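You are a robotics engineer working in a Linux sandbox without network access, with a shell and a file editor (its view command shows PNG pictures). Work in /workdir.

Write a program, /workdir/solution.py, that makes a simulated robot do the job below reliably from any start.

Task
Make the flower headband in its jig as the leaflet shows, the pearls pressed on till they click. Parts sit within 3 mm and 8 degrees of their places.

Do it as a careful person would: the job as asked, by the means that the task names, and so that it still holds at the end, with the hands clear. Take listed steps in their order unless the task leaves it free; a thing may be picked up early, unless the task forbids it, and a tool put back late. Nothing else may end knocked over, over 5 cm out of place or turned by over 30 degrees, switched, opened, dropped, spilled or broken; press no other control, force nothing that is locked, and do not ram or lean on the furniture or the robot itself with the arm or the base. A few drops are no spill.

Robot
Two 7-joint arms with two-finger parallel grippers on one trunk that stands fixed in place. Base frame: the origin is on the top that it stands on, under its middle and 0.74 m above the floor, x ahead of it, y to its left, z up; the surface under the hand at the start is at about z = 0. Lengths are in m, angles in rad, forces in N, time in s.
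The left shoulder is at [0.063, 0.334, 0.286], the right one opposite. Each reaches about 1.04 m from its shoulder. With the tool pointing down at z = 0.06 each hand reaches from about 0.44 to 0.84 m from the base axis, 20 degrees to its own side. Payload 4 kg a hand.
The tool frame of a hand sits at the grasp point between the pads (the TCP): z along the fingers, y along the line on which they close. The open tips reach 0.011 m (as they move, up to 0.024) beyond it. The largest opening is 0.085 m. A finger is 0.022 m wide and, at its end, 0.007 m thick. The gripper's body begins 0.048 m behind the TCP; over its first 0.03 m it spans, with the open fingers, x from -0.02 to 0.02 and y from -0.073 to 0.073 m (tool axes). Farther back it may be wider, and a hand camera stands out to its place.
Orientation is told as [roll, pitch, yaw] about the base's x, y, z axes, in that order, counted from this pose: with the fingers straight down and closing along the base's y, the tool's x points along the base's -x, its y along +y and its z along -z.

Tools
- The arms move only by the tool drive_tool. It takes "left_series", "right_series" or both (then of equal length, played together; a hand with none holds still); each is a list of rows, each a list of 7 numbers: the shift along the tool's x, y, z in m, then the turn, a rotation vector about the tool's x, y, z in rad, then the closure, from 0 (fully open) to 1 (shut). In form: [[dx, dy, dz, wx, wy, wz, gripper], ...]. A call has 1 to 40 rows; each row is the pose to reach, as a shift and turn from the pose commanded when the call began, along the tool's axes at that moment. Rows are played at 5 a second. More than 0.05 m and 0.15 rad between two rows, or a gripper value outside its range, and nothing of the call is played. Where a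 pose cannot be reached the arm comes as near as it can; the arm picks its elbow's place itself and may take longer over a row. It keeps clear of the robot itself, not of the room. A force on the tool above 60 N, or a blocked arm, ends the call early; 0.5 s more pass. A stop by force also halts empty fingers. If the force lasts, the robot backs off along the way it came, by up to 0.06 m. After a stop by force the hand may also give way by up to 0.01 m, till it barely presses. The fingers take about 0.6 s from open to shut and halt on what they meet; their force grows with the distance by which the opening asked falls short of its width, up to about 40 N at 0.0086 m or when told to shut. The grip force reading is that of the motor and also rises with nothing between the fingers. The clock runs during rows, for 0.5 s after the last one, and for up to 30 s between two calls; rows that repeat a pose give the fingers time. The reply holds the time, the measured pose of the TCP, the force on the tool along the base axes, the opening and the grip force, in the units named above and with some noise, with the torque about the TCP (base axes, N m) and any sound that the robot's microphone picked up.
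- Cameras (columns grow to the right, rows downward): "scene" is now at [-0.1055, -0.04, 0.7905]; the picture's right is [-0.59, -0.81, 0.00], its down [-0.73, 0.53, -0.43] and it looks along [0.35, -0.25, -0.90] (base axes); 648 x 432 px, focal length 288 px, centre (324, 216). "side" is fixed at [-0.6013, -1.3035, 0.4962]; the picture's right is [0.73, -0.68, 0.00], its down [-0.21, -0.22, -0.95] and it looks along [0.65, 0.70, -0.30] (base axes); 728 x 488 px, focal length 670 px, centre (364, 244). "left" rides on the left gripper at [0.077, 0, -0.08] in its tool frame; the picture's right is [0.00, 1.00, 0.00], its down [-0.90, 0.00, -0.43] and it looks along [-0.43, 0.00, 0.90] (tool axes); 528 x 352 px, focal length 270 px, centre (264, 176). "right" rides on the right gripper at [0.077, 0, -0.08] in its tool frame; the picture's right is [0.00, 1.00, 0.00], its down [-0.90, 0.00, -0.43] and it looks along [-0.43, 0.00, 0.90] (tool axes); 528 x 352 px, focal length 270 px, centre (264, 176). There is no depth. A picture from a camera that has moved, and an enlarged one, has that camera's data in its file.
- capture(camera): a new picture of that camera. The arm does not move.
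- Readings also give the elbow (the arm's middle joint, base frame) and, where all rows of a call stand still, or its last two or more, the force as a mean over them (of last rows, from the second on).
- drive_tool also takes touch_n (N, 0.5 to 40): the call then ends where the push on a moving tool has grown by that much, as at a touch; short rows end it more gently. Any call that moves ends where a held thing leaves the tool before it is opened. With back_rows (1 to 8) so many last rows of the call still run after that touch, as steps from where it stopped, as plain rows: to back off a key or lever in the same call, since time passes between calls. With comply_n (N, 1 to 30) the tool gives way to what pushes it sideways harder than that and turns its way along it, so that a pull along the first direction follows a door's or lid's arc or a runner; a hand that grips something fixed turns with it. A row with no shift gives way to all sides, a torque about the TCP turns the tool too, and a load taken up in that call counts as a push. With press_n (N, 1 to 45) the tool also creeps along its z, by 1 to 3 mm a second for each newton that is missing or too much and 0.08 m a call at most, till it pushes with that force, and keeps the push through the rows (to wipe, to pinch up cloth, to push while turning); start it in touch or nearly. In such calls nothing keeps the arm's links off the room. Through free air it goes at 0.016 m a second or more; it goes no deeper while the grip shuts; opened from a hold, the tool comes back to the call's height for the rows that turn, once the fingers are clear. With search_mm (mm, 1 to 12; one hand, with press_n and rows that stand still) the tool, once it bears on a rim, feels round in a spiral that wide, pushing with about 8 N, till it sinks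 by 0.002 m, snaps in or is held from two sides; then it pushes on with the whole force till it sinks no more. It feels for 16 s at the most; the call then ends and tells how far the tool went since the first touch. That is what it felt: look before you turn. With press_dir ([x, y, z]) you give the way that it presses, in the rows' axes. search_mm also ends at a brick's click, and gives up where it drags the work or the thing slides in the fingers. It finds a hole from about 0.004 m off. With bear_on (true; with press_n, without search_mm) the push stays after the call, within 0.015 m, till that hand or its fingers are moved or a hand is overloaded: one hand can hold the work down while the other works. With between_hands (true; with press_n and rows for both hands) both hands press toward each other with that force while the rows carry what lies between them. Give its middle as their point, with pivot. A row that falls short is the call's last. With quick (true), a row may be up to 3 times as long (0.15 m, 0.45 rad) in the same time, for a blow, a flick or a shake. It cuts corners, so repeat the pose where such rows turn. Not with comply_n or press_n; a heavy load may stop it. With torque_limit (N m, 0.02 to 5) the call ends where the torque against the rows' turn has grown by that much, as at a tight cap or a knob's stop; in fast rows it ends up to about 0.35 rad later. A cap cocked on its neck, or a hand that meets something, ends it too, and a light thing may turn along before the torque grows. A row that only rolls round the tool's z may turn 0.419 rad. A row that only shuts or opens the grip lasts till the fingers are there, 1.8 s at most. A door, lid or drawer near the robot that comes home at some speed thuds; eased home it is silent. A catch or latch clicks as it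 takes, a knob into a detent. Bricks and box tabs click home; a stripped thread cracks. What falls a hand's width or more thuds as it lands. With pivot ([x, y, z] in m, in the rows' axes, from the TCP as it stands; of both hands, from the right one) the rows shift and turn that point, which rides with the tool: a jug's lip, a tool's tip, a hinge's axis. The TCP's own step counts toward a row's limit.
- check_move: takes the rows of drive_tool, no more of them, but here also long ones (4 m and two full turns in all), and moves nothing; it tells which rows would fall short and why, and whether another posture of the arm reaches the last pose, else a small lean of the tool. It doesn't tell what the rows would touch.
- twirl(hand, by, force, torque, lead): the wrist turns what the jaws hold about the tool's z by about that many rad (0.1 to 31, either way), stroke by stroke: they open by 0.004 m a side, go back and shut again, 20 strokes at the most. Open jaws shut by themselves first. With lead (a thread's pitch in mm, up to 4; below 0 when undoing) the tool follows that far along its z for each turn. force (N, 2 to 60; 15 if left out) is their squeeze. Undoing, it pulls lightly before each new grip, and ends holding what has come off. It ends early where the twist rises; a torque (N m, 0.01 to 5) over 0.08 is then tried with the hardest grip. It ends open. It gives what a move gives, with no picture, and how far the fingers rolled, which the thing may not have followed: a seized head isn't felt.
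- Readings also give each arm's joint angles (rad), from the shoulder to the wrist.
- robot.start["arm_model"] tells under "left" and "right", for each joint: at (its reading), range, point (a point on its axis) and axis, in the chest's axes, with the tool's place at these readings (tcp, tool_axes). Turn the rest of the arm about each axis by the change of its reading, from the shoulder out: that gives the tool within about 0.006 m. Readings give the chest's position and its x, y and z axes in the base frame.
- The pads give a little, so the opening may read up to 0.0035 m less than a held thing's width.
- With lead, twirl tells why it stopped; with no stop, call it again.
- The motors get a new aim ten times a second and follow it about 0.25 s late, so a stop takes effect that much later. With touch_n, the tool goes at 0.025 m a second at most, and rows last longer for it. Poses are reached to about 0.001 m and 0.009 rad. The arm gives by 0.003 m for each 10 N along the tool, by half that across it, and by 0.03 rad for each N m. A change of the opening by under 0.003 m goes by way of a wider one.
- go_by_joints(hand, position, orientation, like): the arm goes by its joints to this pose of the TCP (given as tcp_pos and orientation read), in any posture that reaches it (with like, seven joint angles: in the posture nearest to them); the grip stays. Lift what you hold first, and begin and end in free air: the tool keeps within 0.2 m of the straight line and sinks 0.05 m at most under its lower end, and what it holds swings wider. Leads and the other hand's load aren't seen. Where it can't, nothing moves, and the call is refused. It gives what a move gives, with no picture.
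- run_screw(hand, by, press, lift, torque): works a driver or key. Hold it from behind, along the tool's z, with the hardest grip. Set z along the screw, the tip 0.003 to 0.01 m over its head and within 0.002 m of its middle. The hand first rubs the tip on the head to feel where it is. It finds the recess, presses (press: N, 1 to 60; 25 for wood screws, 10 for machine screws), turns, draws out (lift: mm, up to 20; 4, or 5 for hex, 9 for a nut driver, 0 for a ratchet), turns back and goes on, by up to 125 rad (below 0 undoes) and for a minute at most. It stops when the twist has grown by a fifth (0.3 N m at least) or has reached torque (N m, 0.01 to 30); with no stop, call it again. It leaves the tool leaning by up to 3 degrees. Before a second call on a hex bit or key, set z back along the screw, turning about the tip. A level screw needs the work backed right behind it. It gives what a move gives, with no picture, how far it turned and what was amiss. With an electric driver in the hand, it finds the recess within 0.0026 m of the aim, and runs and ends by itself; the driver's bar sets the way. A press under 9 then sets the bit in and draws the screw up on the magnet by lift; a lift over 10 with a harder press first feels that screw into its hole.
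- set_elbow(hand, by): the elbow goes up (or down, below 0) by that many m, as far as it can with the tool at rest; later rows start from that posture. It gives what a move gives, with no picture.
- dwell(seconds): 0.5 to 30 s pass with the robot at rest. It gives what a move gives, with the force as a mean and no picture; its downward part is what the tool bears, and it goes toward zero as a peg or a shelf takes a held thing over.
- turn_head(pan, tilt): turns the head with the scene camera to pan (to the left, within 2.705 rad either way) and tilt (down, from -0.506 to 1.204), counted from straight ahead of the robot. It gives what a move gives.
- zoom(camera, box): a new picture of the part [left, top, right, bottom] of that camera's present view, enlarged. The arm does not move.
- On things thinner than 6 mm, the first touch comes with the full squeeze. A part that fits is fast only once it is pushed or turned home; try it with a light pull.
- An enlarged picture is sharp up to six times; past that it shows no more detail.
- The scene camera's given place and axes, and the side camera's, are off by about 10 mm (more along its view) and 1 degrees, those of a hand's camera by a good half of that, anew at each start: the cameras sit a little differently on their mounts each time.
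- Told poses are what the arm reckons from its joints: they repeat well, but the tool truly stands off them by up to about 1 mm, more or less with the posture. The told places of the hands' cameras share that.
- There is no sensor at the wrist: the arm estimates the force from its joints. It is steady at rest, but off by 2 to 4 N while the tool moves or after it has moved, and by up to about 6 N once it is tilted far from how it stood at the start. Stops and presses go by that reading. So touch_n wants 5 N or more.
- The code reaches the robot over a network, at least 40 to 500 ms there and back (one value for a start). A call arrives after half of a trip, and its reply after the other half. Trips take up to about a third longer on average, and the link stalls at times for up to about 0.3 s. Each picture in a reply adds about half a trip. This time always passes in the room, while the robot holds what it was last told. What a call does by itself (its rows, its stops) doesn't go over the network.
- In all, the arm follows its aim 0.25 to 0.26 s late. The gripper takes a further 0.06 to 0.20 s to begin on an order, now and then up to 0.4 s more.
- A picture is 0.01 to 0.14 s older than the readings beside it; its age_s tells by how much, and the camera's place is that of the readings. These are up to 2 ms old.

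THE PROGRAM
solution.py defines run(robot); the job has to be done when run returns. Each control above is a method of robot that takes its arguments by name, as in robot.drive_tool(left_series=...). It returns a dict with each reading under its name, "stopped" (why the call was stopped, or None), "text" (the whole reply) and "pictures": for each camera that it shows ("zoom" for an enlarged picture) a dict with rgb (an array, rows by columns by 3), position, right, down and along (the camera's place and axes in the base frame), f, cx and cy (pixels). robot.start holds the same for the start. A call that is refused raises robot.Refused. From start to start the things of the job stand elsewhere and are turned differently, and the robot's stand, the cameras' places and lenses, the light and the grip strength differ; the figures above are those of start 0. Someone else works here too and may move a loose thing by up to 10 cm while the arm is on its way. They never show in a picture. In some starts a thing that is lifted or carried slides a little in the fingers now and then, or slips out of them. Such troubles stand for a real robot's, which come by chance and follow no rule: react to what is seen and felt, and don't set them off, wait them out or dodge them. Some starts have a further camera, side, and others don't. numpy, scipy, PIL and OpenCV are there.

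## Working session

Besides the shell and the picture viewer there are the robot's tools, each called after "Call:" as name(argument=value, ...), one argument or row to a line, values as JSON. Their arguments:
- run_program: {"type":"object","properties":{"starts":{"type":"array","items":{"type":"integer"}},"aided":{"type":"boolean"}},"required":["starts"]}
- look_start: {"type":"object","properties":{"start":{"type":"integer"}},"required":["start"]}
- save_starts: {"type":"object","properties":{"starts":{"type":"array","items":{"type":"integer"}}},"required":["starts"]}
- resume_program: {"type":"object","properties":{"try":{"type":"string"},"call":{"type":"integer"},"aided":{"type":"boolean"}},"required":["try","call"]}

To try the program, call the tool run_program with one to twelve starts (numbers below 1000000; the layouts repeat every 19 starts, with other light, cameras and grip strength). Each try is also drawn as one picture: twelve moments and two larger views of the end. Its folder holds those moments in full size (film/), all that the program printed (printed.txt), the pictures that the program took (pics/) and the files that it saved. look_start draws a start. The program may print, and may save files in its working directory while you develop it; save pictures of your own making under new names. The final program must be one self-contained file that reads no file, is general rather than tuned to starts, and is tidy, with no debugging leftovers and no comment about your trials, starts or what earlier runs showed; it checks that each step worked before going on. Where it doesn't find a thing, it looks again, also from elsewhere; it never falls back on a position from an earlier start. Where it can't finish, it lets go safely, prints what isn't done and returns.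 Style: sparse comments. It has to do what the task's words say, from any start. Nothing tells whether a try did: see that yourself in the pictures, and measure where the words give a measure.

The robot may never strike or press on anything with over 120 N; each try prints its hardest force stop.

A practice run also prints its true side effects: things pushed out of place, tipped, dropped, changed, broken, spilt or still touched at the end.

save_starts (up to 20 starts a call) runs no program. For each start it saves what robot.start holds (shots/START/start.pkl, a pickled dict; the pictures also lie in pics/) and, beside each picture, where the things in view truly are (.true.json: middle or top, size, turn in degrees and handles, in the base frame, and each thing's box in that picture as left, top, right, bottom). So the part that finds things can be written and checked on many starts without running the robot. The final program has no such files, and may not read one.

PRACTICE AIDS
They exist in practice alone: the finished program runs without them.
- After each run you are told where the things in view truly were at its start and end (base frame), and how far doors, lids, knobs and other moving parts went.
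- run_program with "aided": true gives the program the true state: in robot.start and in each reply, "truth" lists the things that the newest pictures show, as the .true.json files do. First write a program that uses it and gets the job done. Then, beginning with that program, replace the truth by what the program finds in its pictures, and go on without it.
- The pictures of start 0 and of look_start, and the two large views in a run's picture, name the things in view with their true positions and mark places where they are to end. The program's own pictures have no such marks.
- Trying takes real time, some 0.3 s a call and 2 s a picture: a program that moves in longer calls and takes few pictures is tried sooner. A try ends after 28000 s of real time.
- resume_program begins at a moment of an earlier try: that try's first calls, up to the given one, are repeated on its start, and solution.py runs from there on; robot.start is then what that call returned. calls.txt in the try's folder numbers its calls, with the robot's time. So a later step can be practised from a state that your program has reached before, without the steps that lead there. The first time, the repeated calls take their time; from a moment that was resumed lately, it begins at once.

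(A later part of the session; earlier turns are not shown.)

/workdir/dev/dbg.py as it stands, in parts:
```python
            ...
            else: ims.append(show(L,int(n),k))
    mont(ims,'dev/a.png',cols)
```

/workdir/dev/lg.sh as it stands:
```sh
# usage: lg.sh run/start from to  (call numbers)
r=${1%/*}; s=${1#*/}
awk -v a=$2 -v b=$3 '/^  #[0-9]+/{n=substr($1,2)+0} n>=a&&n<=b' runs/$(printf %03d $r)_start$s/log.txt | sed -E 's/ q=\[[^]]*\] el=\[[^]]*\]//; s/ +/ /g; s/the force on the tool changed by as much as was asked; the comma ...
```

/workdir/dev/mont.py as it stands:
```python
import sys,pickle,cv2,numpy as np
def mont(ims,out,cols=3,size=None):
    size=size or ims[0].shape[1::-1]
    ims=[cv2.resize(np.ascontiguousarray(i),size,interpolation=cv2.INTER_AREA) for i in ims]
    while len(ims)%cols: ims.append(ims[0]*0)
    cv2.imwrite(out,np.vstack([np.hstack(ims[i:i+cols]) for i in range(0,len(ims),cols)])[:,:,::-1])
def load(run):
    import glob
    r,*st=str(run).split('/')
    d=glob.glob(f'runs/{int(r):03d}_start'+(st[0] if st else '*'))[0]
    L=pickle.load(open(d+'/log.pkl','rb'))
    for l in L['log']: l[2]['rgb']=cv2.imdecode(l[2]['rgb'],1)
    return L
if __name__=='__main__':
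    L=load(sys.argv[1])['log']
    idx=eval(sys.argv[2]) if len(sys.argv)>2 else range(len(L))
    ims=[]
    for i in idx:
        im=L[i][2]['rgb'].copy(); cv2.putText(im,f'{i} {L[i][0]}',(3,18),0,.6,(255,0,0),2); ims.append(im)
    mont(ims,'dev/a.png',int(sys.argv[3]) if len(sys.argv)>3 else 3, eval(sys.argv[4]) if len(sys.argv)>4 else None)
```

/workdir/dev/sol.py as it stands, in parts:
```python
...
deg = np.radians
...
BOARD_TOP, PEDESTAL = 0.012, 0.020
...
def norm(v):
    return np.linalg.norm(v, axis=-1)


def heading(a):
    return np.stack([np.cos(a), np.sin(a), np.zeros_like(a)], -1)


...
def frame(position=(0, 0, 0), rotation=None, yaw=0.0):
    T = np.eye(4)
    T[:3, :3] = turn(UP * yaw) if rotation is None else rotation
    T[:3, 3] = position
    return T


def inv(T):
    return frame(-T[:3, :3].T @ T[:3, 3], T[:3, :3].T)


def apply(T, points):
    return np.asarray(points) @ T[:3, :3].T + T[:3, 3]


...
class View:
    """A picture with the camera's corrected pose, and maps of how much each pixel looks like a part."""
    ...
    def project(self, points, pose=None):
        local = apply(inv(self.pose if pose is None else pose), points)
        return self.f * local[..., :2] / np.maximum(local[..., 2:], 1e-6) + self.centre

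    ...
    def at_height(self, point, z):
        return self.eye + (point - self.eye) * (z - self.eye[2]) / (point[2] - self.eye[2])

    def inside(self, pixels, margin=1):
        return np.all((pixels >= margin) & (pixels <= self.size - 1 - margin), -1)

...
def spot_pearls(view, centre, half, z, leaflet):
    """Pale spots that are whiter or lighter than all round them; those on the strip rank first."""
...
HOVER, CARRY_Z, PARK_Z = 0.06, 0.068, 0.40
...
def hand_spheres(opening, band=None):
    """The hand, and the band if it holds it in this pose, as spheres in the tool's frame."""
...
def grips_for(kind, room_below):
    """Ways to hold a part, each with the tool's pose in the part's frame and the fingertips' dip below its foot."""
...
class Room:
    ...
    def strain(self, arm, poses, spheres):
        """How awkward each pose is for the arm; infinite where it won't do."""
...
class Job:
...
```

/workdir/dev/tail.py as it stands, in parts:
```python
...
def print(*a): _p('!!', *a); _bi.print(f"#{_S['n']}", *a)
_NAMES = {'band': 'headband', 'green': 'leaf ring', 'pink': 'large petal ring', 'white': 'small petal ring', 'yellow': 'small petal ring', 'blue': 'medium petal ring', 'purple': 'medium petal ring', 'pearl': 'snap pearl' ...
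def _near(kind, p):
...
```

View /workdir/start0/pics/000_scene.png

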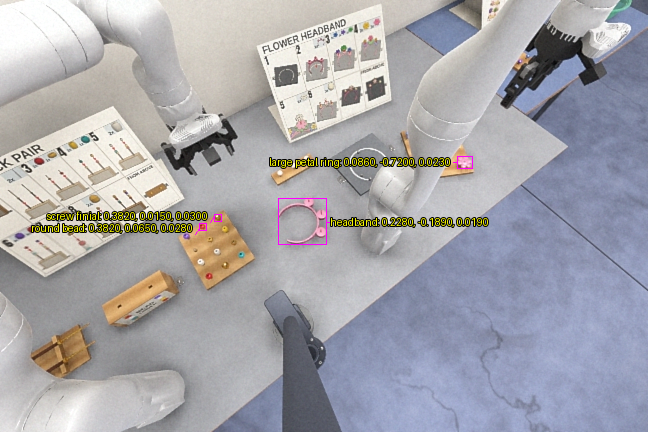

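```bash
cd /workdir && export OMP_NUM_THREADS=1 && cat > dev/w3.py <<'E'
from dbg import *
import json,glob,sys
class R:
    class Refused(Exception): pass
J=pickle.load(open('dev/jigs.pkl','rb'))
J[8]=(frame([.27,-.375,.012]),frame([.27,-.375,.012])@inv(J[8][0])@J[8][1],{'left':True,'right':True})
J[10]=(frame([.27,-.175,.012]),frame([.27,-.175,.012])@inv(J[10][0])@J[10][1],{'left':True,'right':True})
rng=np.random.default_rng(0); G=grips_for('band',0); H=np.array([g.hold for g in G]); sp=hand_spheres(G[0].gape)
def ok(room,arm,pose):
    P=pose@H; Q=P.copy(); Q[:,2,3]+=HOVER
    return np.isfinite(room.strain(arm,P,sp)+room.strain(arm,Q,sp))
tot=np.zeros(3)
for s in range(19):
    r=R(); r.start=pickle.load(open(f'shots/{s}/start.pkl','rb')); job=Job(r); job.room.jig,job.room.leaflet=J[s][:2]
    T=json.load(open(glob.glob(f'shots/{s}/pics/*scene.true.json')[0])); T=T if isinstance(T,list) else T.get('things',T)
    t=[t for t in T if t['name']=='headband'][0]; a=deg(t['yaw']+90); p=np.array(t['centre'])-0.022*heading(a); p[2]=0
    arms=[x for x in job.arms if J[s][2][x.side]]; put=[ok(job.room,x,J[s][0]) for x in arms]; c=np.zeros(3)
    for i in range(300):
        pose=frame(p+rng.uniform(.04,.1)*heading(rng.uniform(0,7)),yaw=a)
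        if min(norm(pose[:2,3]-col[:2])-col[2] for col in job.room.columns)<0.09 or norm((pose-J[s][0])[:2,3])<0.17: continue
        pk=[ok(job.room,x,pose) for x in arms]
        c[0 if any((u&v).any() for u,v in zip(pk,put)) else 1 if any(u.any() for u in pk) else 2]+=1
    print(s,p[:2]*1000,c); tot+=c/c.sum()
print(tot/19)
E
python3 dev/w3.py
```

```text
0 [ 233.69 -167.75] [246.  47.   0.]
1 [213.44 148.05] [269.   0.   0.]
2 [ 195.76 -142.6 ] [250.  47.   0.]
3 [195.67 208.42] [215.   0.   0.]
4 [195.62 282.  ] [186.   0.   0.]
5 [233.47 277.05] [142.   0.   0.]
6 [  16.57 -152.4 ] [81.  0.  0.]
7 [223.3  302.94] [214.   0.   0.]
8 [ 205.   -120.09] [294.   0.   0.]
9 [126.2  124.08] [182.   0.   0.]
10 [171.47 194.95] [215.   0.   0.]
11 [230.76 417.7 ] [251.   0.   0.]
12 [  98.36 -195.77] [163.   0.   0.]
13 [266.48 388.43] [270.   0.   0.]
14 [200.24   1.67] [258.   0.   0.]
15 [ 209.3  -129.76] [290.   0.   0.]
16 [ 115.98 -173.62] [176.   0.   0.]
17 [166.8  168.84] [249.   0.   0.]
18 [141.98 154.62] [226.   0.   0.]
[0.98 0.02 0.  ]
```

```bash
cd /workdir && tail -5 runs/016_start33/printed.txt | cut -c1-250; grep -n "joint 1" runs/016_start33/log.txt | head -3 | cut -c1-700; tail -22 runs/016_start33/log.txt | cut -c1-330
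```

```text
#710 FAULT pearl left late
#713 pearl (left): it slipped out of the fingers; looking again
#820 Stopped: the left hand was stopped on its way. Not done: pearl (middle)
#824 SCORE ban 1.3/-0/0/0; blu 0.6/-0/-2/0; pur 1.2/-0/0/0; gre 0.5/-0/-1/0; yel 1.6/-0/-2/0; yel 1.0/-0/0/180; pin 1.3/-0/0/0; whi 0.5/-0/0/0; pea 0.6/-0/0/0; pea 0.7/-0/0/0; pea 57.9/-6/0/0
#824 END todo=1 real=1459s cpu=108s
1631:  #820 t=942.0 l n=19 p=[221.6   8.3 213.6] w=84.8 F=[0.2, 1.6, 1.8] q=[ 3.06 -0.84  1.6   1.88  0.53  1.21  1.25] el=[0.37 0.34 0.57]   ['left hand out of reach, approached as far as the arm can: row 9 (row 9: joint 1 at its end (1 is at the shoulder); short by 0.013 m and 0.07 rad)']
    fit692 inspect pearl NONE p=[ 337.51 -291.2    20.  ] yaw=0.0 tilt=0.0 d=[0. 0. 0.] [0. 0. 0.] shares=[0.0, 0.0, 0.0, 0.0]  | truth d=[ 12.51  37.8  -25.  ] yaw=37.0 tilt=0
    fit693 as_ball pearl x1 p=[ 337.79 -296.33   10.39] yaw=-0.0 d=[ 0.27 -5.13 -9.61] [ 0.  0. -0.] share=0.24   | truth d=[ 12.79  32.67 -34.61] yaw=37.0 tilt=0
    fit694 as_ball ball x1 p=[ 337.55 -279.87   30.55] yaw=-0.0 d=[-0.24 16.45 20.16] [-0. -0.  0.] share=0.29   | truth d=[ 12.55  49.13 -14.45] yaw=37.0 tilt=0
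  #807 pic 266 right inspect
    fit695 inspect pearl NONE p=[ 357.51 -291.2    20.  ] yaw=0.0 tilt=0.0 d=[0. 0. 0.] [0. 0. 0.] shares=[0.0, 0.0, 0.0, 0.0]  | truth d=[ 32.51  37.8  -25.  ] yaw=37.0 tilt=0
    fit696 as_ball pearl x1 p=[ 358.76 -296.62   10.91] yaw=0.0 d=[ 1.25 -5.43 -9.09] [0. 0. 0.] share=0.19   | truth d=[ 33.76  32.38 -34.09] yaw=37.0 tilt=0
    fit697 as_ball ball x1 p=[ 357.44 -284.33   24.93] yaw=0.0 d=[-1.32 12.29 14.02] [-0. -0.  0.] share=0.18   | truth d=[ 32.44  44.67 -20.07] yaw=37.0 tilt=0
  #809 t=918.2 r n=11 p=[ 295.9 -408.5  144.8] w=84.8 F=[-0.3, 0.4, 1.0] q=[-2.47 -0.37 -1.79  2.33 -0.52  0.8   0.51] el=[ 0.18 -0.22  0.68]   
  #810 pic 267 right inspect
  #812 t=922.0 r n=10 p=[ 118.7 -106.8  144.9] w=84.8 F=[-0.1, -0.2, 0.4] q=[-0.7  -0.55 -1.49  2.37 -0.7   0.95 -0.33] el=[-0.12 -0.19  0.64]   
  #813 pic 268 right inspect
  #815 t=926.4 r n=15 p=[ 243.9 -413.2  399.5] w=84.8 F=[1.4, 1.0, 1.6] q=[-1.25 -0.32 -0.5   1.77 -0.16  1.66 -0.92] el=[ 0.01 -0.2   0.68]   
  #816 t=929.9 r n=14 p=[ -38.4 -602.   400.6] w=84.8 F=[-0.4, 1.7, 1.1] q=[-1.76 -0.07  0.14  1.62  0.01  1.58 -1.22] el=[ 0.06 -0.3   0.71]   
  #818 t=934.7 l n=20 p=[299.7 526.5 398.6] w=84.8 F=[0.5, -0.8, 0.9] q=[ 1.15 -0.68  0.94  1.7   0.61  1.71 -0.41] el=[-0.04  0.57  0.61]   
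  #819 t=939.1 l n=19 p=[353.8 126.1 294.2] w=84.8 F=[-0.1, 0.2, 1.4] q=[ 2.52 -0.92  1.18  1.84  0.7   1.46  0.52] el=[0.34 0.51 0.54]   
  #820 t=942.0 l n=19 p=[221.6   8.3 213.6] w=84.8 F=[0.2, 1.6, 1.8] q=[ 3.06 -0.84  1.6   1.88  0.53  1.21  1.25] el=[0.37 0.34 0.57]   ['left hand out of reach, approached as far as the arm can: row 9 (row 9: joint 1 at its end (1 is at the shoulder); short by 0.013 m and 0.07 rad)']
!! Stopped: the left hand was stopped on its way. Not done: pearl (middle)
  #822 t=946.2 l n=17 p=[250.9 408.  398.3] w=84.8 F=[0.5, -0.1, 0.2] q=[ 1.19 -0.74  0.68  1.82  0.39  1.75  0.45] el=[-0.04  0.59  0.6 ]   
  #823 t=950.0 l n=16 p=[-39.4 601.8 400. ] w=84.8 F=[1.5, 0.3, 1.5] q=[ 0.04 -0.67  1.    1.64  0.58  1.86  0.31] el=[-0.2   0.35  0.62]   
  #824 pic 269 scene <module>
!! SCORE ban 1.3/-0/0/0; blu 0.6/-0/-2/0; pur 1.2/-0/0/0; gre 0.5/-0/-1/0; yel 1.6/-0/-2/0; yel 1.0/-0/0/180; pin 1.3/-0/0/0; whi 0.5/-0/0/0; pea 0.6/-0/0/0; pea 0.7/-0/0/0; pea 57.9/-6/0/0
!! END todo=1 real=1459s cpu=108s
```

```bash
cd /workdir && for d in runs/00[6-9]_* runs/01[0-4]_*; do if grep -q "slipped" $d/printed.txt; then echo "$d: $(grep -c FAULT $d/printed.txt) $(grep slipped $d/printed.txt | cut -d: -f1 | tr '\n' ' ')"; fi; done; ls -d runs/00[6-9]_* runs/01[0-4]_* | cut -c6-8 | uniq -c | tr '\n' ' '; grep -l FAULT runs/*/printed.txt | cut -c6-8 | uniq -c
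```

```text
runs/014_start14: 0 #299 pearl (left) 
runs/014_start3: 0 #95 blue (right) 
runs/014_start6: 0 #67 band (jig) 
      1 007       1 008       1 009       1 010       1 011       2 012      12 013      12 014      12 015
     11 016
```

```bash
cd /workdir && for s in 21 24 34 28 30 33; do echo "--- $s"; grep -n "pearl" runs/016_start$s/printed.txt | cut -c1-150 | tail -8; done
```

```text
--- 21
22:#470 FAULT pearl right early
23:#473 pearl (right): it slipped out of the fingers; looking again
24:#485 found pearl at [195.22 200.33   7.49] tilt 95 (true 96, off [ 0.02  0.22 -0.51])
25:#497 pearl (right): it slipped out of the fingers; looking again
26:#563 FAULT pearl left late
27:#566 pearl (left): it slipped out of the fingers; looking again
28:#620 found pearl at [ 58.78 197.08  -5.  ] tilt 0 (true 0, off [-0.41  0.81  0.  ])
29:#831 Stopped: no pearl part was found. Not done: pearl (middle)
--- 24
31:#634 found pearl at [ 11.06 -50.87   8.25] tilt 135 (true 133, off [-0.53  0.48  1.25])
32:#640 dragged pearl at [ 11.06 -50.87   8.25] tilt 135 (true 120, off [-0.53 -0.52  0.25]) way [-0.26  0.96 -0.  ]
33:#664 found pearl at [  8.02 -46.6    8.33] tilt 95 (true 96, off [-0.55  0.77  0.33])
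34:#670 dragged pearl at [  8.02 -46.6    8.33] tilt 95 (true 47, off [-1.55 -9.23 -0.67]) way [-0.01  1.   -0.  ]
35:#694 found pearl at [  3.34 -31.71   7.  ] tilt 0 (true 0, off [-0.13  0.69  0.  ])
36:#729 FAULT pearl left late
37:#732 pearl (left): it slipped out of the fingers; looking again
38:#1060 Stopped: no pearl part was found. Not done: pearl (middle)
--- 34
23:#528 pearl (middle): it slipped out of the fingers; looking again
24:#555 found pearl at [ 65.67 -31.14  26.06] tilt 0 (true 137, off [-1.2  -0.29  1.06])
25:#561 dragged pearl at [ 65.67 -31.14  26.06] tilt 0 (true 99, off [ 4.8  -2.29  1.06]) way [-0.97  0.26 -0.  ]
26:#587 found pearl at [ 59.74 -28.09  24.34] tilt 110 (true 105, off [-0.13 -0.21  0.34])
27:#593 dragged pearl at [ 59.74 -28.09  24.34] tilt 110 (true 0, off [ 4.87 26.79 -8.66]) way [-0.97  0.26 -0.  ]
30:#663 found pearl at [  8.2  -19.22   7.  ] tilt 0 (true 133, off [-1.65  0.79  0.  ])
31:#694 pearl (middle): the fingers did not get it; looking again
35:#1143 Stopped: no pearl part was found. Not done: pearl (middle)
--- 28
16:#455 found pearl at [35.44 11.31  7.22] tilt 145 (true 133, off [-1.85 -0.06  0.22])
17:#461 dragged pearl at [35.44 11.31  7.22] tilt 145 (true 100, off [ 7.15 -0.06 -0.78]) way [-1.  0.  0.]
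18:#485 found pearl at [27.53 10.21  7.65] tilt 100 (true 100, off [-0.77 -1.17 -0.35])
19:#511 found pearl at [-7.64 -0.99  7.37] tilt 100 (true 96, off [-0.92 -0.43 -0.63])
20:#537 found pearl at [-16.83  -2.28   7.  ] tilt 0 (true 0, off [-1.1  -0.73  0.  ])
21:#573 FAULT pearl left late
22:#576 pearl (left): it slipped out of the fingers; looking again
23:#964 Stopped: no pearl part was found. Not done: pearl (middle)
--- 30
30:#587 dragged pearl at [42.55  5.8   7.26] tilt 130 (true 131, off [ 1.58  1.73 -0.74]) way [-1.  0. -0.]
31:#612 found pearl at [39.93  4.28  6.86] tilt 130 (true 133, off [-0.05  1.21 -0.14])
32:#618 dragged pearl at [39.93  4.28  6.86] tilt 130 (true 102, off [ 5.95  1.21 -1.14]) way [-1.  0. -0.]
33:#643 found pearl at [32.85  6.28  7.31] tilt 75 (true 96, off [-1.12  2.21 -0.69])
34:#675 found pearl at [-10.64   1.4    7.69] tilt 135 (true 133, off [-0.62  0.27  0.69])
35:#731 found pearl at [ 71.89 225.03  -4.7 ] tilt 95 (true 96, off [-0.37  1.01 -0.7 ])
36:#757 found pearl at [-14.14  -8.68   7.  ] tilt 0 (true 0, off [-0.1   1.18  0.  ])
37:#1148 Stopped: no pearl part was found. Not done: pearl (middle)
--- 33
41:#710 FAULT pearl left late
42:#713 pearl (left): it slipped out of the fingers; looking again
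43:#820 Stopped: the left hand was stopped on its way. Not done: pearl (middle)
```

```bash
cd /workdir && export OMP_NUM_THREADS=1 && cat > dev/w4.py <<'E'
from dbg import *
import sys
cases={'21':(566,(0.355,-0.303,0.008)),'24':(732,(0.402,0.177,0.008)),'34':(694,(0.439,-0.37,0.008)),'28':(576,(0.296,-0.048,0.019)),'30':(760,(0.278,0.122,0.019)),'33':(713,(0.201,-0.285,0.019))}
ims=[]
for s,(c0,p) in cases.items():
    L=load('16/'+s); p=np.array(p); n=0; print('---',s,apply(inv(L['jig']),p)*1000)
    for i,(tag,cam,pic,x) in enumerate(L['log']):
        if x['call']<c0: continue
        t=[t for t in x['truth'] if t['name']=='snap pearl' and norm(np.array(t['centre'])-p)<0.004]
        if not t: continue
        v=View(pic,L['grey'][cam],L['fix'].get(cam,np.zeros(6)))
        px=v.project(p)
        if not v.inside(px,8): continue
        rad=v.f*0.008/norm(v.eye-p)
        if pic['f']>400 and cam!='scene': 
            print(i,x['call'],tag,'zoom',round(rad)); continue
        f=spot_pearls(v,p,0.14,PEDESTAL,L['leaflet'])
        hit=[(k,round(sc,2)) for k,(sc,T) in enumerate(f) if norm(v.at_height(T[:3,3],p[2])-p)<(0.008 if cam!='scene' else 0.025)]
        print(i,x['call'],tag,cam,'r',round(rad,1),'n',len(f),hit,t[0]['tilt'])
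        if n<4 and cam!='scene':
            n+=1; M=np.array([[1,0,0],[0,1,0]],float)*(22/rad); M[:,2]=110-px*22/rad
            im=cv2.warpAffine(pic['rgb'],M,(220,220),flags=cv2.INTER_CUBIC); cv2.putText(im,f'{s}:{i}',(3,18),0,.6,(255,0,0),2); ims.append(im)
    ims+=[np.zeros((220,220,3),np.uint8)]*(4-n)
mont(ims,'dev/a.png',8)
E
python3 dev/w4.py | cut -c1-100 | awk '{printf "%s | ", $0} /---/{print ""}' | sed 's/pearl //g' | cut -c1-1500
```

```text
--- 21 [ 85.17 171.24  -4.  ] | 
189 585 inspect right r 8.8 n 3 [(0, np.float32(0.35))] 100 | 191 587 inspect zoom 51 | 192 590 side_views zoom 49 | 193 593 side_views zoom 49 | 202 613 inspect right r 10.0 n 2 [(1, np.float32(0.37))] 100 | 205 620 side_views zoom 53 | 208 644 inspect right r 7.3 n 4 [(2, np.float32(0.25))] 100 | 211 651 inspect right r 8.3 n 3 [(1, np.float32(0.3))] 100 | 215 661 inspect right r 7.4 n 3 [(0, np.float32(0.29))] 100 | 216 665 wider_looks scene r 2.7 n 3 [(0, np.float32(0.25))] 100 | 218 667 wider_looks scene r 7.2 n 2 [(1, np.float32(0.37))] 100 | 219 668 wider_looks scene r 6.4 n 2 [(0, np.float32(0.38))] 100 | 221 675 inspect right r 8.2 n 4 [(1, np.float32(0.32))] 100 | 225 686 inspect right r 4.6 n 1 [(0, np.float32(0.28))] 100 | 238 756 wider_looks right r 6.5 n 2 [(1, np.float32(0.34))] 100 | 239 759 inspect right r 9.9 n 2 [(0, np.float32(0.33))] 100 | 240 760 inspect zoom 59 | 241 763 side_views zoom 49 | 242 766 side_views zoom 50 | 246 778 wider_looks right r 4.3 n 2 [(1, np.float32(0.26))] 100 | 247 781 inspect right r 7.8 n 2 [(1, np.float32(0.33))] 100 | 252 792 wider_looks right r 7.1 n 2 [(0, np.float32(0.27))] 100 | 253 795 inspect right r 7.5 n 2 [(1, np.float32(0.32))] 100 | 267 835 <module> scene r 2.7 n 3 [(0, np.float32(0.25))] 100 | --- 24 [182.65 101.7   -4.  ] |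 
243 737 observe left r 9.2 n 2 [(0, np.float32(0.33))] 96 | 255 751 inspect left r 9.5 n 1 [(0, np.float32(0.26))] 96 | 257 753 inspect zoom 54 | 258 756 side_views zoom 48 | 259 759 side_views zoom 49 | 260 762 inspect left r 8.3 n 1 [(0, np.float32(0.15))] 96 | 264 787 inspect left r 9.6 n 2 [(0, np.float32(0.3))] 96 | 281 828 wider_looks scene r 2.1 n 3 [(1, np.float32(0.2))] 96 | 283 830 wider_looks scene r 6.3 n 5 [(1, np.float32(0.34)), (4, np.float32(0.1))] 96 | 284 831 wider_looks scene r 6.4 n 5 [(1, np.float32(0.35))] 96 | 288 844 inspect right r 7.7 n 3 [(1, np.float32(0.28))] 96 | 309 909 inspect left r 6.0 n 3 [] 96 | 314 927 inspect left r 10.0 n 1 [(0, np.float32(0.25))] 96 | 315 928 inspect zoom 54 | 316 931 inspect left r 5.6 n 0 [] 96 | 321 944 inspect left r 8.1 n 3 [(0, np.float32(0.33))] 96 | 323 954 inspect right r 6.6 n 1 [(0, np.float32(0.31))] 96 | 329 972 inspect left r 9.9 n 3 [(1, np.float32(0.29))] 96 | 331 976 wider_looks left r 4.8 n 3 [(2, np.float32(0.29))] 96 | 338 997 inspect left r 10.3 n 3 [(0, np.float32(0.36))] 96 | 339 1000 inspect left r 8.0 n 1 [] 96 | 340 1003 inspect left r 8.3 n 2 [(1, np.float32(0.33))] 96 | 343 1014 inspect right r 8.0 n 2 [(0, np.float32(0.33))] 96 | 347 1027 wider_looks left r 7.3 n 1 [(0, np.float32(0.29))] 96 | 358 1063 <module> scene r 2.1 n 3 [(1, np.float32(0.19))] 96 | --- 34 [169.78   5.41  -4.  ] | 
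244 772 inspect right r 9.2 n 4 [(2, np.float32(0.34))] 96 | 245 773 inspect zoom 55 | 246 776 side_views zoom 49 | 247 779 side_views zoom 50 | 254 798 inspect left r 9.4 n 6 [(3, np.float32(0.45))] 96 | 256 810 inspect left r 8.6 n 4 [(1, np.float32(0.35))] 96 | 258 820 wider_looks scene r 2.1 n 4 [(2, np.float32(0.22))] 96 | 259 821 wider_looks scene r 7.4 n 3 [(2, np.float32(0.11))] 96 | 260 822 wider_looks scene r 6.6 n 5 [(3, np.float32(0.35))] 96 | 266 841 inspect left r 8.6 n 2 [(0, np.float32(0.36))] 96 | 273 867 inspect left r 8.0 n 1 [(0, np.float32(0.38))] 96 | 277 880 inspect right r 8.3 n 4 [(2, np.float32(0.37))] 96 | 278 881 inspect zoom 50 | 279 884 side_views zoom 49 | 280 887 side_views zoom 50 | 281 894 inspect left r 9.6 n 5 [(1, np.float32(0.38))] 96 | 289 961 inspect left r 8.8 n 3 [(1, np.float32(0.33))] 96 | 291 968 wider_looks right r 7.1 n 3 [(1, np.float32(0.43))] 96 | 297 986 inspect right r 4.4 n 4 [] 96 | 301 999 wider_looks right r 6.0 n 3 [(2, np.float32(0.39))] 96 | 304 1010 inspect left r 6.3 n 5 [(1, np.float32(0.46))] 96 | 312 1038 wider_looks left r 4.2 n 5 [(0, np.float32(0.47))] 96 | 322 1087 wider_looks right r 5.5 n 3 [(0, np.float32(0.41))] 96 | 336 1147 <module> scene r 2.1 n 4 [(2, np.float32(0.22))] 96 | --- 28 [26.32 27.38  7.  ] | 
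167 581 observe left r 14.5 n 5 [(2, np.float32(0.42))] 180 | 170 584 observe zoom 31 | 173 587 observe zoom 31 | 176 590 observe zoom 35 | 179 595 inspect left r 10.0 n 2 [(1, np.float32(0.45))] 180 | 180 596 inspect zoom 60 | 181 599 side_views zoom 72 | 183 605 inspect left r 5.9 n 4 [] 180 | 186 619 thread zoom 24 | 187 631 inspect left r 5.9 n 6 [] 180 | 189 635 inspect left r 6.6 n 5 [] 180 | 192 643 inspect left r 10.2 n 2 [(1, np.float32(0.5))] 180 | 193 646 inspect left r 6.0 n 3 [(0, np.float32(0.47))] 180 | 197 655 wider_looks scene r 3.0 n 7 [(0, np.float32(0.49))] 180 | 198 656 wider_looks scene r 7.3 n 2 [(1, np.float32(0.61))] 180 | 199 657 wider_looks scene r 7.1 n 3 [(2, np.float32(0.6))] 180 | 200 658 wider_looks scene r 7.0 n 3 [(2, np.float32(0.58))] 180 | 201 662 inspect right r 6.6 n 1 [] 180 | 206 678 inspect left r 6.9 n 5 [] 180 | 208 682 inspect left r 6.7 n 5 [] 180 | 210 686 inspect left r 6.6 n 4 [] 180 | 212 690 inspect left r 8.5 n 4 [(1, np.float32(0.47))] 180 | 214 700 inspect right r 6.6 n 3 [(1, np.float32(0.38))] 180 | 219 721 inspect right r 5.6 n 3 [] 180 | 222 736 wider_looks right r 7.7 n 3 [(2, np.float32(0.4))] 180 | 223 739 inspect right r 10.6 n 4 [(1, np.float32(0.44))] 180 | 224 740 inspect zoom 64 | 225 743 side_views zoom 64 | 226 746 side_views zoom 64 | 227 753 inspect left r 5.9 n 4 [] 180 | 228 756 inspect left r 8.2 n 4 [(2, np.float32(0.42))] 180 | 234 778 inspect right r 5.5 n 2 [] 180 | 236 784 inspect right r 9.3 n 5 [(
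223 761 grasp zoom 75 | 224 770 thread zoom 22 | 229 792 inspect left r 6.7 n 6 [] 180 | 231 796 inspect left r 5.7 n 2 [] 180 | 232 799 inspect left r 6.2 n 5 [(1, np.float32(0.43))] 180 | 233 802 inspect left r 8.8 n 5 [(2, np.float32(0.32))] 180 | 239 822 wider_looks scene r 3.0 n 8 [(2, np.float32(0.43))] 180 | 240 823 wider_looks scene r 6.9 n 6 [(2, np.float32(0.62))] 180 | 241 824 wider_looks scene r 7.2 n 5 [(2, np.float32(0.56))] 180 | 242 825 wider_looks scene r 7.5 n 5 [(1, np.float32(0.6))] 180 | 243 829 inspect right r 10.1 n 4 [(2, np.float32(0.35))] 180 | 244 832 inspect right r 8.7 n 5 [(1, np.float32(0.51))] 180 | 252 854 inspect left r 6.6 n 5 [(2, np.float32(0.41))] 180 | 254 858 inspect left r 8.4 n 6 [(1, np.float32(0.46))] 180 | 258 870 inspect right r 8.4 n 3 [(1, np.float32(0.47))] 180 | 259 873 wider_looks right r 7.2 n 3 [(1, np.float32(0.6))] 180 | 260 876 inspect right r 10.9 n 2 [(1, np.float32(0.45))] 180 | 261 877 inspect zoom 65 | 262 880 side_views zoom 64 | 263 883 side_views zoom 64 | 265 887 inspect right r 9.8 n 5 [(2, np.float32(0.34))] 180 | 276 923 wider_looks left r 6.7 n 3 [(2, np.float32(0.37))] 180 | 277 926 inspect left r 6.6 n 2 [] 180 | 279 930 inspect left r 6.6 n 5 [(0, np.float32(0.49))] 180 | 287 948 inspect left r 9.8 n 4 [(1, np.float32(0.51))] 180 | 290 953 inspect left r 5.4 n 3 [] 180 | 291 956 wider_looks left r 5.6 n 2 [(1, np.float32(0.51))] 180 | 296 970 inspect left r 4.9 n 2 [] 180 | 297 973 inspect left r 7.3 n 6 
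228 718 observe right r 12.0 n 3 [(2, np.float32(0.25))] 180 | 240 732 inspect right r 8.4 n 3 [(1, np.float32(0.19))] 180 | 241 733 inspect zoom 51 | 242 736 inspect right r 5.9 n 1 [] 180 | 248 765 inspect right r 5.9 n 3 [] 180 | 249 768 inspect right r 5.6 n 2 [] 180 | 255 784 inspect right r 7.3 n 2 [] 180 | 257 788 inspect right r 5.7 n 4 [] 180 | 258 791 wider_looks scene r 3.1 n 6 [(1, np.float32(0.42))] 180 | 259 792 wider_looks scene r 7.8 n 4 [(2, np.float32(0.53))] 180 | 260 793 wider_looks scene r 7.3 n 4 [(2, np.float32(0.53))] 180 | 261 794 wider_looks scene r 6.8 n 3 [(1, np.float32(0.55))] 180 | 263 802 inspect right r 6.7 n 2 [(0, np.float32(0.31))] 180 | 264 805 inspect right r 7.7 n 5 [(2, np.float32(0.29))] 180 | 267 810 inspect right r 7.1 n 5 [(3, np.float32(0.19))] 180 | 269 824 <module> scene r 3.1 n 6 [(1, np.float32(0.46))] 180 | 
```

View /workdir/dev/a.png

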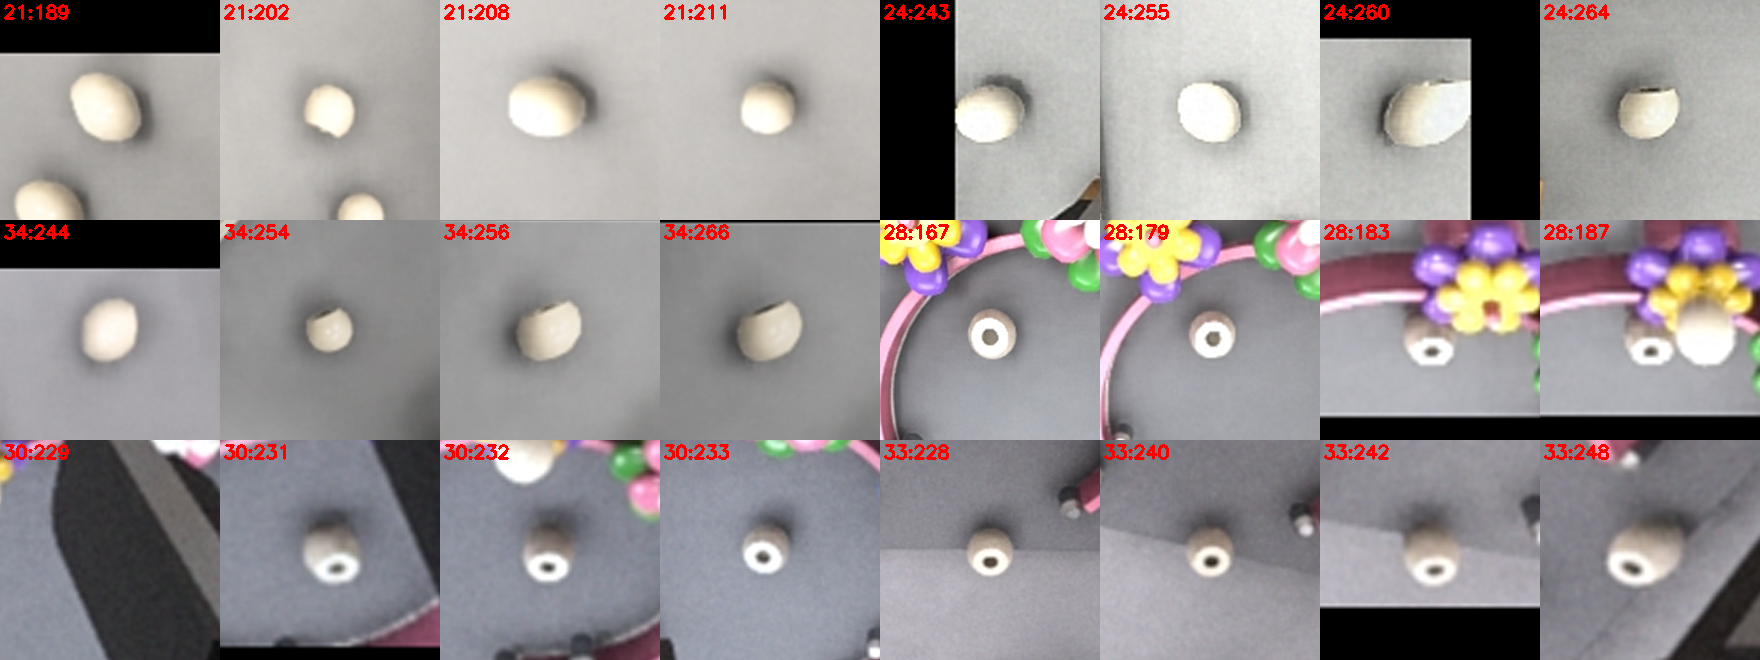

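```bash
cd /workdir && export OMP_NUM_THREADS=1 && for a in "21 587 593" "21 760 766" "24 753 759" "24 928 928" "34 773 779" "28 596 602" "28 740 746" "30 877 883" "33 733 733"; do set -- $a; echo "-- $1"; sh dev/lg.sh 16/$1 $2 $3 170 | grep fit | sed -E 's/yaw=[-0-9.]+ //g; s/ d=\[[^]]*\] \[[^]]*\]//'; done
```

```text
-- 21
 fit411 inspect pearl p=[ 355.51 -302.26 8.92] tilt=0.0 shares=[0.86, 0.86, 0.86] | truth d=[0.51 0.74 0.92] tilt=100
 fit412 as_ball pearl x1 p=[ 355.57 -301.93 8.2 ] share=0.88 | truth d=[0.57 1.07 0.2 ] tilt=100
 fit413 as_ball ball x1 p=[ 355.12 -304.99 13.41] share=0.88 | truth d=[ 0.12 -1.99 5.41] tilt=100
 fit414 as_ball pearl x1 p=[ 345.33 -326.38 -46.14] share=0.29 | truth d=[ -9.67 -23.38 -54.14] tilt=100
 fit415 as_ball ball x1 p=[ 348.16 -322.64 -37.26] share=0.38 | truth d=[ -6.84 -19.64 -45.26] tilt=100
 fit416 as_ball pearl x1 p=[ 354.99 -301.86 7.71] share=0.79 | truth d=[-0.01 1.14 -0.29] tilt=100
 fit417 as_ball ball x1 p=[ 356.1 -303.36 11.66] share=0.83 | truth d=[ 1.1 -0.36 3.66] tilt=100
 fit418 study_pearl pearl x1 p=[ 353.12 -310.33 -4.06] share=0.00 | truth d=[ -1.88 -7.33 -12.06] tilt=100
 fit419 study_pearl pearl x1 p=[ 355.17 -303.28 6.75] share=0.79 | truth d=[ 0.17 -0.28 -1.25] tilt=100
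 fit420 study_pearl pearl x1 p=[ 363.94 -311.64 -6.78] share=0.15 | truth d=[ 8.94 -8.64 -14.78] tilt=100
 fit421 study_pearl pearl x3 p=[ 352.82 -310.82 -9.72] share=0.21 | truth d=[ -2.18 -7.82 -17.72] tilt=100
-- 21
 fit488 inspect pearl p=[ 355.78 -301.63 10.42] tilt=0.0 shares=[0.82, 0.82, 0.82] | truth d=[0.78 1.37 2.42] tilt=100
 fit489 as_ball pearl x1 p=[ 355.69 -301.8 9.57] share=0.82 | truth d=[0.69 1.2 1.57] tilt=100
 fit490 as_ball ball x1 p=[ 356.08 -301.44 12.57] share=0.83 | truth d=[1.08 1.56 4.57] tilt=100
 fit491 as_ball pearl x1 p=[ 348.56 -325.4 -43.68] share=0.29 | truth d=[ -6.44 -22.4 -51.68] tilt=100
 fit492 as_ball ball x1 p=[ 348.23 -325.79 -45.75] share=0.29 | truth d=[ -6.77 -22.79 -53.75] tilt=100
 fit493 as_ball pearl x1 p=[ 355.11 -301.71 7.75] share=0.81 | truth d=[ 0.11 1.29 -0.25] tilt=100
 fit494 as_ball ball x1 p=[ 356.2 -303.1 11.58] share=0.81 | truth d=[ 1.2 -0.1 3.58] tilt=100
 fit495 study_pearl pearl x1 p=[ 352.04 -306.96 -20.65] share=0.58 | truth d=[ -2.96 -3.96 -28.65] tilt=100
 fit496 study_pearl pearl x1 p=[ 355.05 -302.89 7.18] share=0.93 | truth d=[ 0.05 0.11 -0.82] tilt=100
 fit497 study_pearl pearl x1 p=[ 353.5 -310.58 -7.61] share=0.10 | truth d=[ -1.5 -7.58 -15.61] tilt=100
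 fit498 study_pearl pearl x3 p=[ 352.63 -309.54 -6.74] share=0.17 | truth d=[ -2.37 -6.54 -14.74] tilt=100
-- 24
 fit742 inspect pearl p=[401.91 177.6 8.94] tilt=0.0 shares=[0.89, 0.89, 0.89] | truth d=[-0.09 0.6 0.94] tilt=96
 fit743 as_ball pearl x1 p=[402.12 177.69 8.38] share=0.92 | truth d=[0.12 0.69 0.38] tilt=96
 fit744 as_ball ball x1 p=[399.55 176.76 13.21] share=0.96 | truth d=[-2.45 -0.24 5.21] tilt=96
 fit745 as_ball pearl x1 p=[388.73 158.51 -36.86] share=0.25 | truth d=[-13.27 -18.49 -44.86] tilt=96
 fit746 as_ball ball x1 p=[388.1 158.96 -37.69] share=0.32 | truth d=[-13.9 -18.04 -45.69] tilt=96
 fit747 as_ball pearl x1 p=[402.55 179.15 6.72] share=0.75 | truth d=[ 0.55 2.15 -1.28] tilt=96
 fit748 as_ball ball x1 p=[402.12 176.78 11.85] share=0.75 | truth d=[ 0.12 -0.22 3.85] tilt=96
 fit749 study_pearl pearl x1 p=[393.19 170.99 -4.94] share=0.04 | truth d=[ -8.81 -6.01 -12.94] tilt=96
 fit750 study_pearl pearl x1 p=[394.35 167.28 -17.23] share=0.46 | truth d=[ -7.65 -9.72 -25.23] tilt=96
 fit751 study_pearl pearl x1 p=[395.97 167.7 -5.3 ] share=0.10 | truth d=[ -6.03 -9.3 -13.3 ] tilt=96
 fit752 study_pearl pearl x3 p=[396.31 169.38 -9.69] share=0.18 | truth d=[ -5.69 -7.62 -17.69] tilt=96
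-- 24
 fit842 inspect pearl p=[400.11 177.16 7.34] tilt=0.0 shares=[0.29, 0.29, 0.83, 0.83, 0.83] | truth d=[-1.89 0.16 -0.66] yaw=119.
 fit843 as_ball pearl x1 p=[386.32 163.33 -41.68] share=0.25 | truth d=[-15.68 -13.67 -49.68] tilt=96
 fit844 as_ball ball x1 p=[383.62 160.04 -50.15] share=0.29 | truth d=[-18.38 -16.96 -58.15] tilt=96
-- 34
 fit273 inspect pearl p=[ 438.3 -369.78 9.82] tilt=0.0 shares=[0.51, 0.51, 0.78, 0.79, 0.79] | truth d=[-0.7 0.22 1.82] yaw=-9
 fit274 as_ball pearl x1 p=[ 438.6 -369.89 8.79] share=0.78 | truth d=[-0.4 0.11 0.79] tilt=96
 fit275 as_ball ball x1 p=[ 437.06 -369.32 12.99] share=0.85 | truth d=[-1.94 0.68 4.99] tilt=96
 fit276 as_ball pearl x1 p=[ 438.94 -370.14 7.6 ] share=0.83 | truth d=[-0.06 -0.14 -0.4 ] tilt=96
 fit277 as_ball ball x1 p=[ 437.82 -368.65 11.7 ] share=0.86 | truth d=[-1.18 1.35 3.7 ] tilt=96
 fit278 as_ball pearl x1 p=[ 420.76 -356.53 -39.72] share=0.39 | truth d=[-18.24 13.47 -47.72] tilt=96
 fit279 as_ball ball x1 p=[ 422.87 -358.02 -33.81] share=0.42 | truth d=[-16.13 11.98 -41.81] tilt=96
 fit280 study_pearl pearl x1 p=[ 433.21 -365.62 -2.82] share=0.03 | truth d=[ -5.79 4.38 -10.82] tilt=96
 fit281 study_pearl pearl x1 p=[ 432.07 -366.82 -2.65] share=0.03 | truth d=[ -6.93 3.18 -10.65] tilt=96
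 fit282 study_pearl pearl x1 p=[ 438.34 -369.11 7.93] share=0.97 | truth d=[-0.66 0.89 -0.07] tilt=96
 fit283 study_pearl pearl x3 p=[ 433.61 -365.69 -4.31] share=0.22 | truth d=[ -5.39 4.31 -12.31] tilt=96
-- 28
 fit437 inspect pearl p=[277.1 -56.92 -40.11] tilt=0.0 shares=[0.85, 0.86, 0.86] | truth d=[-18.9 -8.92 -59.11] ti
 fit438 as_ball pearl x1 p=[277.9 -56.58 -36.76] share=0.72 | truth d=[-18.1 -8.58 -55.76] tilt=180
 fit439 as_ball ball x1 p=[279.25 -55.97 -32.17] share=0.76 | truth d=[-16.75 -7.97 -51.17] tilt=180
 fit440 as_ball pearl x1 p=[279.25 -55.97 -32.17] share=0.00 | truth d=[-16.75 -7.97 -51.17] tilt=180
 fit441 as_ball ball x1 p=[279.25 -55.97 -32.17] share=0.00 | truth d=[-16.75 -7.97 -51.17] tilt=180
 fit442 as_ball pearl x1 p=[279.25 -55.97 -32.17] share=0.00 | truth d=[-16.75 -7.97 -51.17] tilt=180
 fit443 as_ball ball x1 p=[279.25 -55.97 -32.17] share=0.00 | truth d=[-16.75 -7.97 -51.17] tilt=180
 fit444 study_pearl pearl x1 p=[278.67 -56.73 -35.55] share=0.78 | truth d=[-17.33 -8.73 -54.55] tilt=180
 fit445 study_pearl pearl x1 p=[279.25 -55.97 -32.17] share=0.00 | truth d=[-16.75 -7.97 -51.17] tilt=180
 fit446 study_pearl pearl x1 p=[279.25 -55.97 -32.17] share=0.00 | truth d=[-16.75 -7.97 -51.17] tilt=180
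 fit447 study_pearl pearl x3 p=[278.67 -56.73 -35.55] share=0.26 | truth d=[-17.33 -8.73 -54.55] tilt=180
-- 28
 fit490 inspect pearl NONE p=[295.73 -49.29 20. ] tilt=0.0 shares=[0.58, 0.58, 0.57, 0.57] | truth d=[-0.27 -1.29 1. ] tilt=180
 fit491 as_ball pearl x1 p=[299.05 -61.71 -44. ] share=0.72 | truth d=[ 3.05 -13.71 -63. ] tilt=180
 fit492 as_ball ball x1 p=[297.75 -57.97 -21.12] share=0.65 | truth d=[ 1.75 -9.97 -40.12] tilt=180
 fit493 as_ball pearl x1 p=[288.33 -55.01 0.23] share=0.08 | truth d=[ -7.67 -7.01 -18.77] tilt=180
 fit494 as_ball ball x1 p=[246.03 -49.36 84.99] share=0.14 | truth d=[-49.97 -1.36 65.99] tilt=180
 fit495 as_ball pearl x1 p=[322.67 -48.14 36.48] share=0.26 | truth d=[ -2.33 -27.14 -8.52] tilt=0
 fit496 as_ball ball x1 p=[323.65 -47.33 38.39] share=0.28 | truth d=[ -1.35 -26.33 -6.61] tilt=0
 fit497 study_pearl pearl x1 p=[293.72 -56.74 -0.8 ] share=0.31 | truth d=[ -2.28 -8.74 -19.8 ] tilt=180
 fit498 study_pearl pearl x1 p=[297. -50.89 20.7 ] share=0.19 | truth d=[ 1. -2.89 1.7 ] tilt=180
 fit499 study_pearl pearl x1 p=[286.64 -51.94 29.6 ] share=0.35 | truth d=[-9.36 -3.94 10.6 ] tilt=180
 fit500 study_pearl pearl x3 p=[290.62 -50.64 35.68] share=0.16 | truth d=[-5.38 -2.64 16.68] tilt=180
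-- 30
 fit1026 inspect pearl p=[277.73 123.18 20. ] tilt=0.0 shares=[0.6, 0.6, 1.0, 1.0, 1.0] | truth d=[-0.27 1.18 1. ] tilt=180
 fit1027 as_ball pearl x1 p=[270.52 115.13 -23.1 ] share=0.67 | truth d=[ -7.48 -6.87 -42.1 ] tilt=180
 fit1028 as_ball ball x1 p=[270.98 115.4 -20.98] share=0.69 | truth d=[ -7.02 -6.6 -39.98] tilt=180
 fit1029 as_ball pearl x1 p=[270.98 115.4 -20.98] share=0.00 | truth d=[ -7.02 -6.6 -39.98] tilt=180
 fit1030 as_ball ball x1 p=[270.98 115.4 -20.98] share=0.00 | truth d=[ -7.02 -6.6 -39.98] tilt=180
 fit1031 as_ball pearl x1 p=[272.5 118.08 -19.26] share=0.07 | truth d=[ -5.5 -3.92 -38.26] tilt=180
 fit1032 as_ball ball x1 p=[328.8 106.22 88.75] share=0.15 | truth d=[ 3.8 35.22 43.75] tilt=0
 fit1033 study_pearl pearl x1 p=[284.01 109.95 22.02] share=0.10 | truth d=[ 6.01 -12.05 3.02] tilt=180
 fit1034 study_pearl pearl x1 p=[311.03 99.3 -28.55] share=0.35 | truth d=[ 33.03 -22.7 -47.55] tilt=180
 fit1035 study_pearl pearl x1 p=[293.58 115.7 19.24] share=0.07 | truth d=[15.58 -6.3 0.24] tilt=180
 fit1036 study_pearl pearl x3 p=[288.61 112.94 12.9 ] share=0.10 | truth d=[10.61 -9.06 -6.1 ] tilt=180
-- 33
 fit665 inspect pearl p=[ 201.18 -284.75 20. ] tilt=0.0 shares=[0.43, 0.43, 1.0, 1.0, 0.97] | truth d=[0.18 0.25 1. ] tilt=
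 fit666 as_ball pearl x1 p=[ 123.07 -320.99 -82.22] share=0.40 | truth d=[ -77.93 -35.99 -101.22] tilt=180
 fit667 as_ball ball x1 p=[ 114.45 -325.56 -94.24] share=0.38 | truth d=[ -86.55 -40.56 -113.24] tilt=180
```

```bash
cd /workdir && grep "pearl" runs/016_start31/printed.txt | cut -c1-130 | tail -22; echo; grep -n "plan " runs/016_start31/log.txt | tail -12 | cut -c1-140;  echo; grep "pearl" runs/016_start32/printed.txt | cut -c1-130 | tail -16
```

```text
#560 pearl (left): it slipped out of the fingers; looking again
#576 FAULT pearl left late
#579 pearl (left): it slipped out of the fingers; looking again
#605 found pearl at [ 38.98 104.99  -5.  ] tilt 0 (true 133, off [0.14 0.28 0.  ])
#614 dragged pearl at [ 38.98 104.99  -5.  ] tilt 0 (true 97, off [ 0.14 -6.72 -1.  ]) way [ 0.  1. -0.]
#717 found pearl at [ 38.72 113.42  -4.74] tilt 95 (true 96, off [-0.13  0.72 -0.74])
#743 found pearl at [-9.61  1.79  7.16] tilt 70 (true 100, off [-1.36  2.04 -0.84])
#769 found pearl at [-7.67 -1.    7.03] tilt 95 (true 100, off [-0.41  1.25 -0.97])
#795 found pearl at [-6.4  -0.66  7.44] tilt 95 (true 100, off [-0.14  0.6  -0.56])
#821 found pearl at [-7.28  0.29  7.21] tilt 95 (true 100, off [-0.02  0.55 -0.79])
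#847 found pearl at [-10.04   0.21   6.99] tilt 75 (true 96, off [-0.79  1.46 -1.01])
#873 found pearl at [-8.14 -0.93  7.21] tilt 95 (true 96, off [ 0.12  0.32 -0.79])
#899 found pearl at [-8.09  0.06  7.27] tilt 90 (true 96, off [ 0.17  0.32 -0.73])
#925 found pearl at [-8.52  0.42  6.76] tilt 90 (true 96, off [-0.27  0.68 -1.24])
#951 found pearl at [-9.16  0.81  6.9 ] tilt 90 (true 96, off [ 0.1   1.06 -1.1 ])
#977 found pearl at [-8.67  0.05  6.93] tilt 90 (true 96, off [-0.42  0.3  -1.07])
#1003 found pearl at [-8.6   0.41  7.03] tilt 90 (true 96, off [-0.35  0.66 -0.97])
#1029 found pearl at [-9.17  1.07  6.94] tilt 90 (true 96, off [ 0.09  0.32 -1.06])
#1045 Stopped: the pearl part would not go on. Not done: pearl (left), pearl (middle)

2401:  plan left lean=12 hold=[ 0.71 -0.41 20.2 ] w=0.016 twist=4->-1
2443:  plan left lean=12 hold=[-0.79  0.21 20.2 ] w=0.016 twist=4->-1
2485:  plan left lean=12 hold=[-0.79  0.21 20.2 ] w=0.016 twist=-7->-1
2527:  plan left lean=12 hold=[-0.79  0.21 20.2 ] w=0.016 twist=-1->-1
2569:  plan left lean=12 hold=[ 0.79 -0.21 20.2 ] w=0.016 twist=5->-1
2611:  plan left lean=12 hold=[-0.82  0.   20.2 ] w=0.016 twist=4->-1
2653:  plan left lean=12 hold=[-0.82  0.   20.2 ] w=0.016 twist=-1->-1
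2695:  plan left lean=12 hold=[-0.82  0.   20.2 ] w=0.016 twist=-1->-1
2737:  plan left lean=12 hold=[-0.82  0.   20.2 ] w=0.016 twist=-1->-1
2779:  plan left lean=12 hold=[-0.82  0.   20.2 ] w=0.016 twist=-1->-1
2821:  plan left lean=12 hold=[-0.82  0.   20.2 ] w=0.016 twist=-1->-1
2863:  plan left lean=12 hold=[-0.82  0.   20.2 ] w=0.016 twist=-1->-1

#380 pearl (right): it slipped out of the fingers; looking again
#446 FAULT pearl left early
#449 pearl (left): it slipped out of the fingers; looking again
#461 found pearl at [147.93 167.73  -5.  ] tilt 0 (true 0, off [ 0.2 -0.5  0. ])
#565 found pearl at [  9.48 -17.88   7.7 ] tilt 80 (true 96, off [ 1.64  0.48 -0.3 ])
#591 found pearl at [-8.03  1.66  7.69] tilt 130 (true 133, off [0.36 0.22 0.69])
#618 found pearl at [-8.58  2.69  7.86] tilt 75 (true 96, off [-0.18 -1.74 -0.14])
#645 found pearl at [-7.35  0.68  7.07] tilt 130 (true 133, off [0.03 0.23 0.07])
#672 found pearl at [-8.67  2.87  7.66] tilt 75 (true 96, off [-0.27 -1.56 -0.34])
#699 found pearl at [-7.47  0.62  7.71] tilt 130 (true 133, off [-0.1   0.18  0.71])
#726 found pearl at [-9.04  3.24  7.38] tilt 105 (true 96, off [-0.64 -0.18 -0.62])
#752 found pearl at [-16.85   2.17   7.  ] tilt 0 (true 0, off [-0.45 -0.17  0.  ])
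#762 FAULT pearl middle way
#765 pearl (middle): it slipped out of the fingers; looking again
#792 found pearl at [ -8.46 -15.6    7.14] tilt 135 (true 96, off [-0.27 -0.04 -0.86])
#818 found pearl at [-14.94   1.4    7.  ] tilt 0 (true 0, off [-0.56  0.04  0.  ])
```

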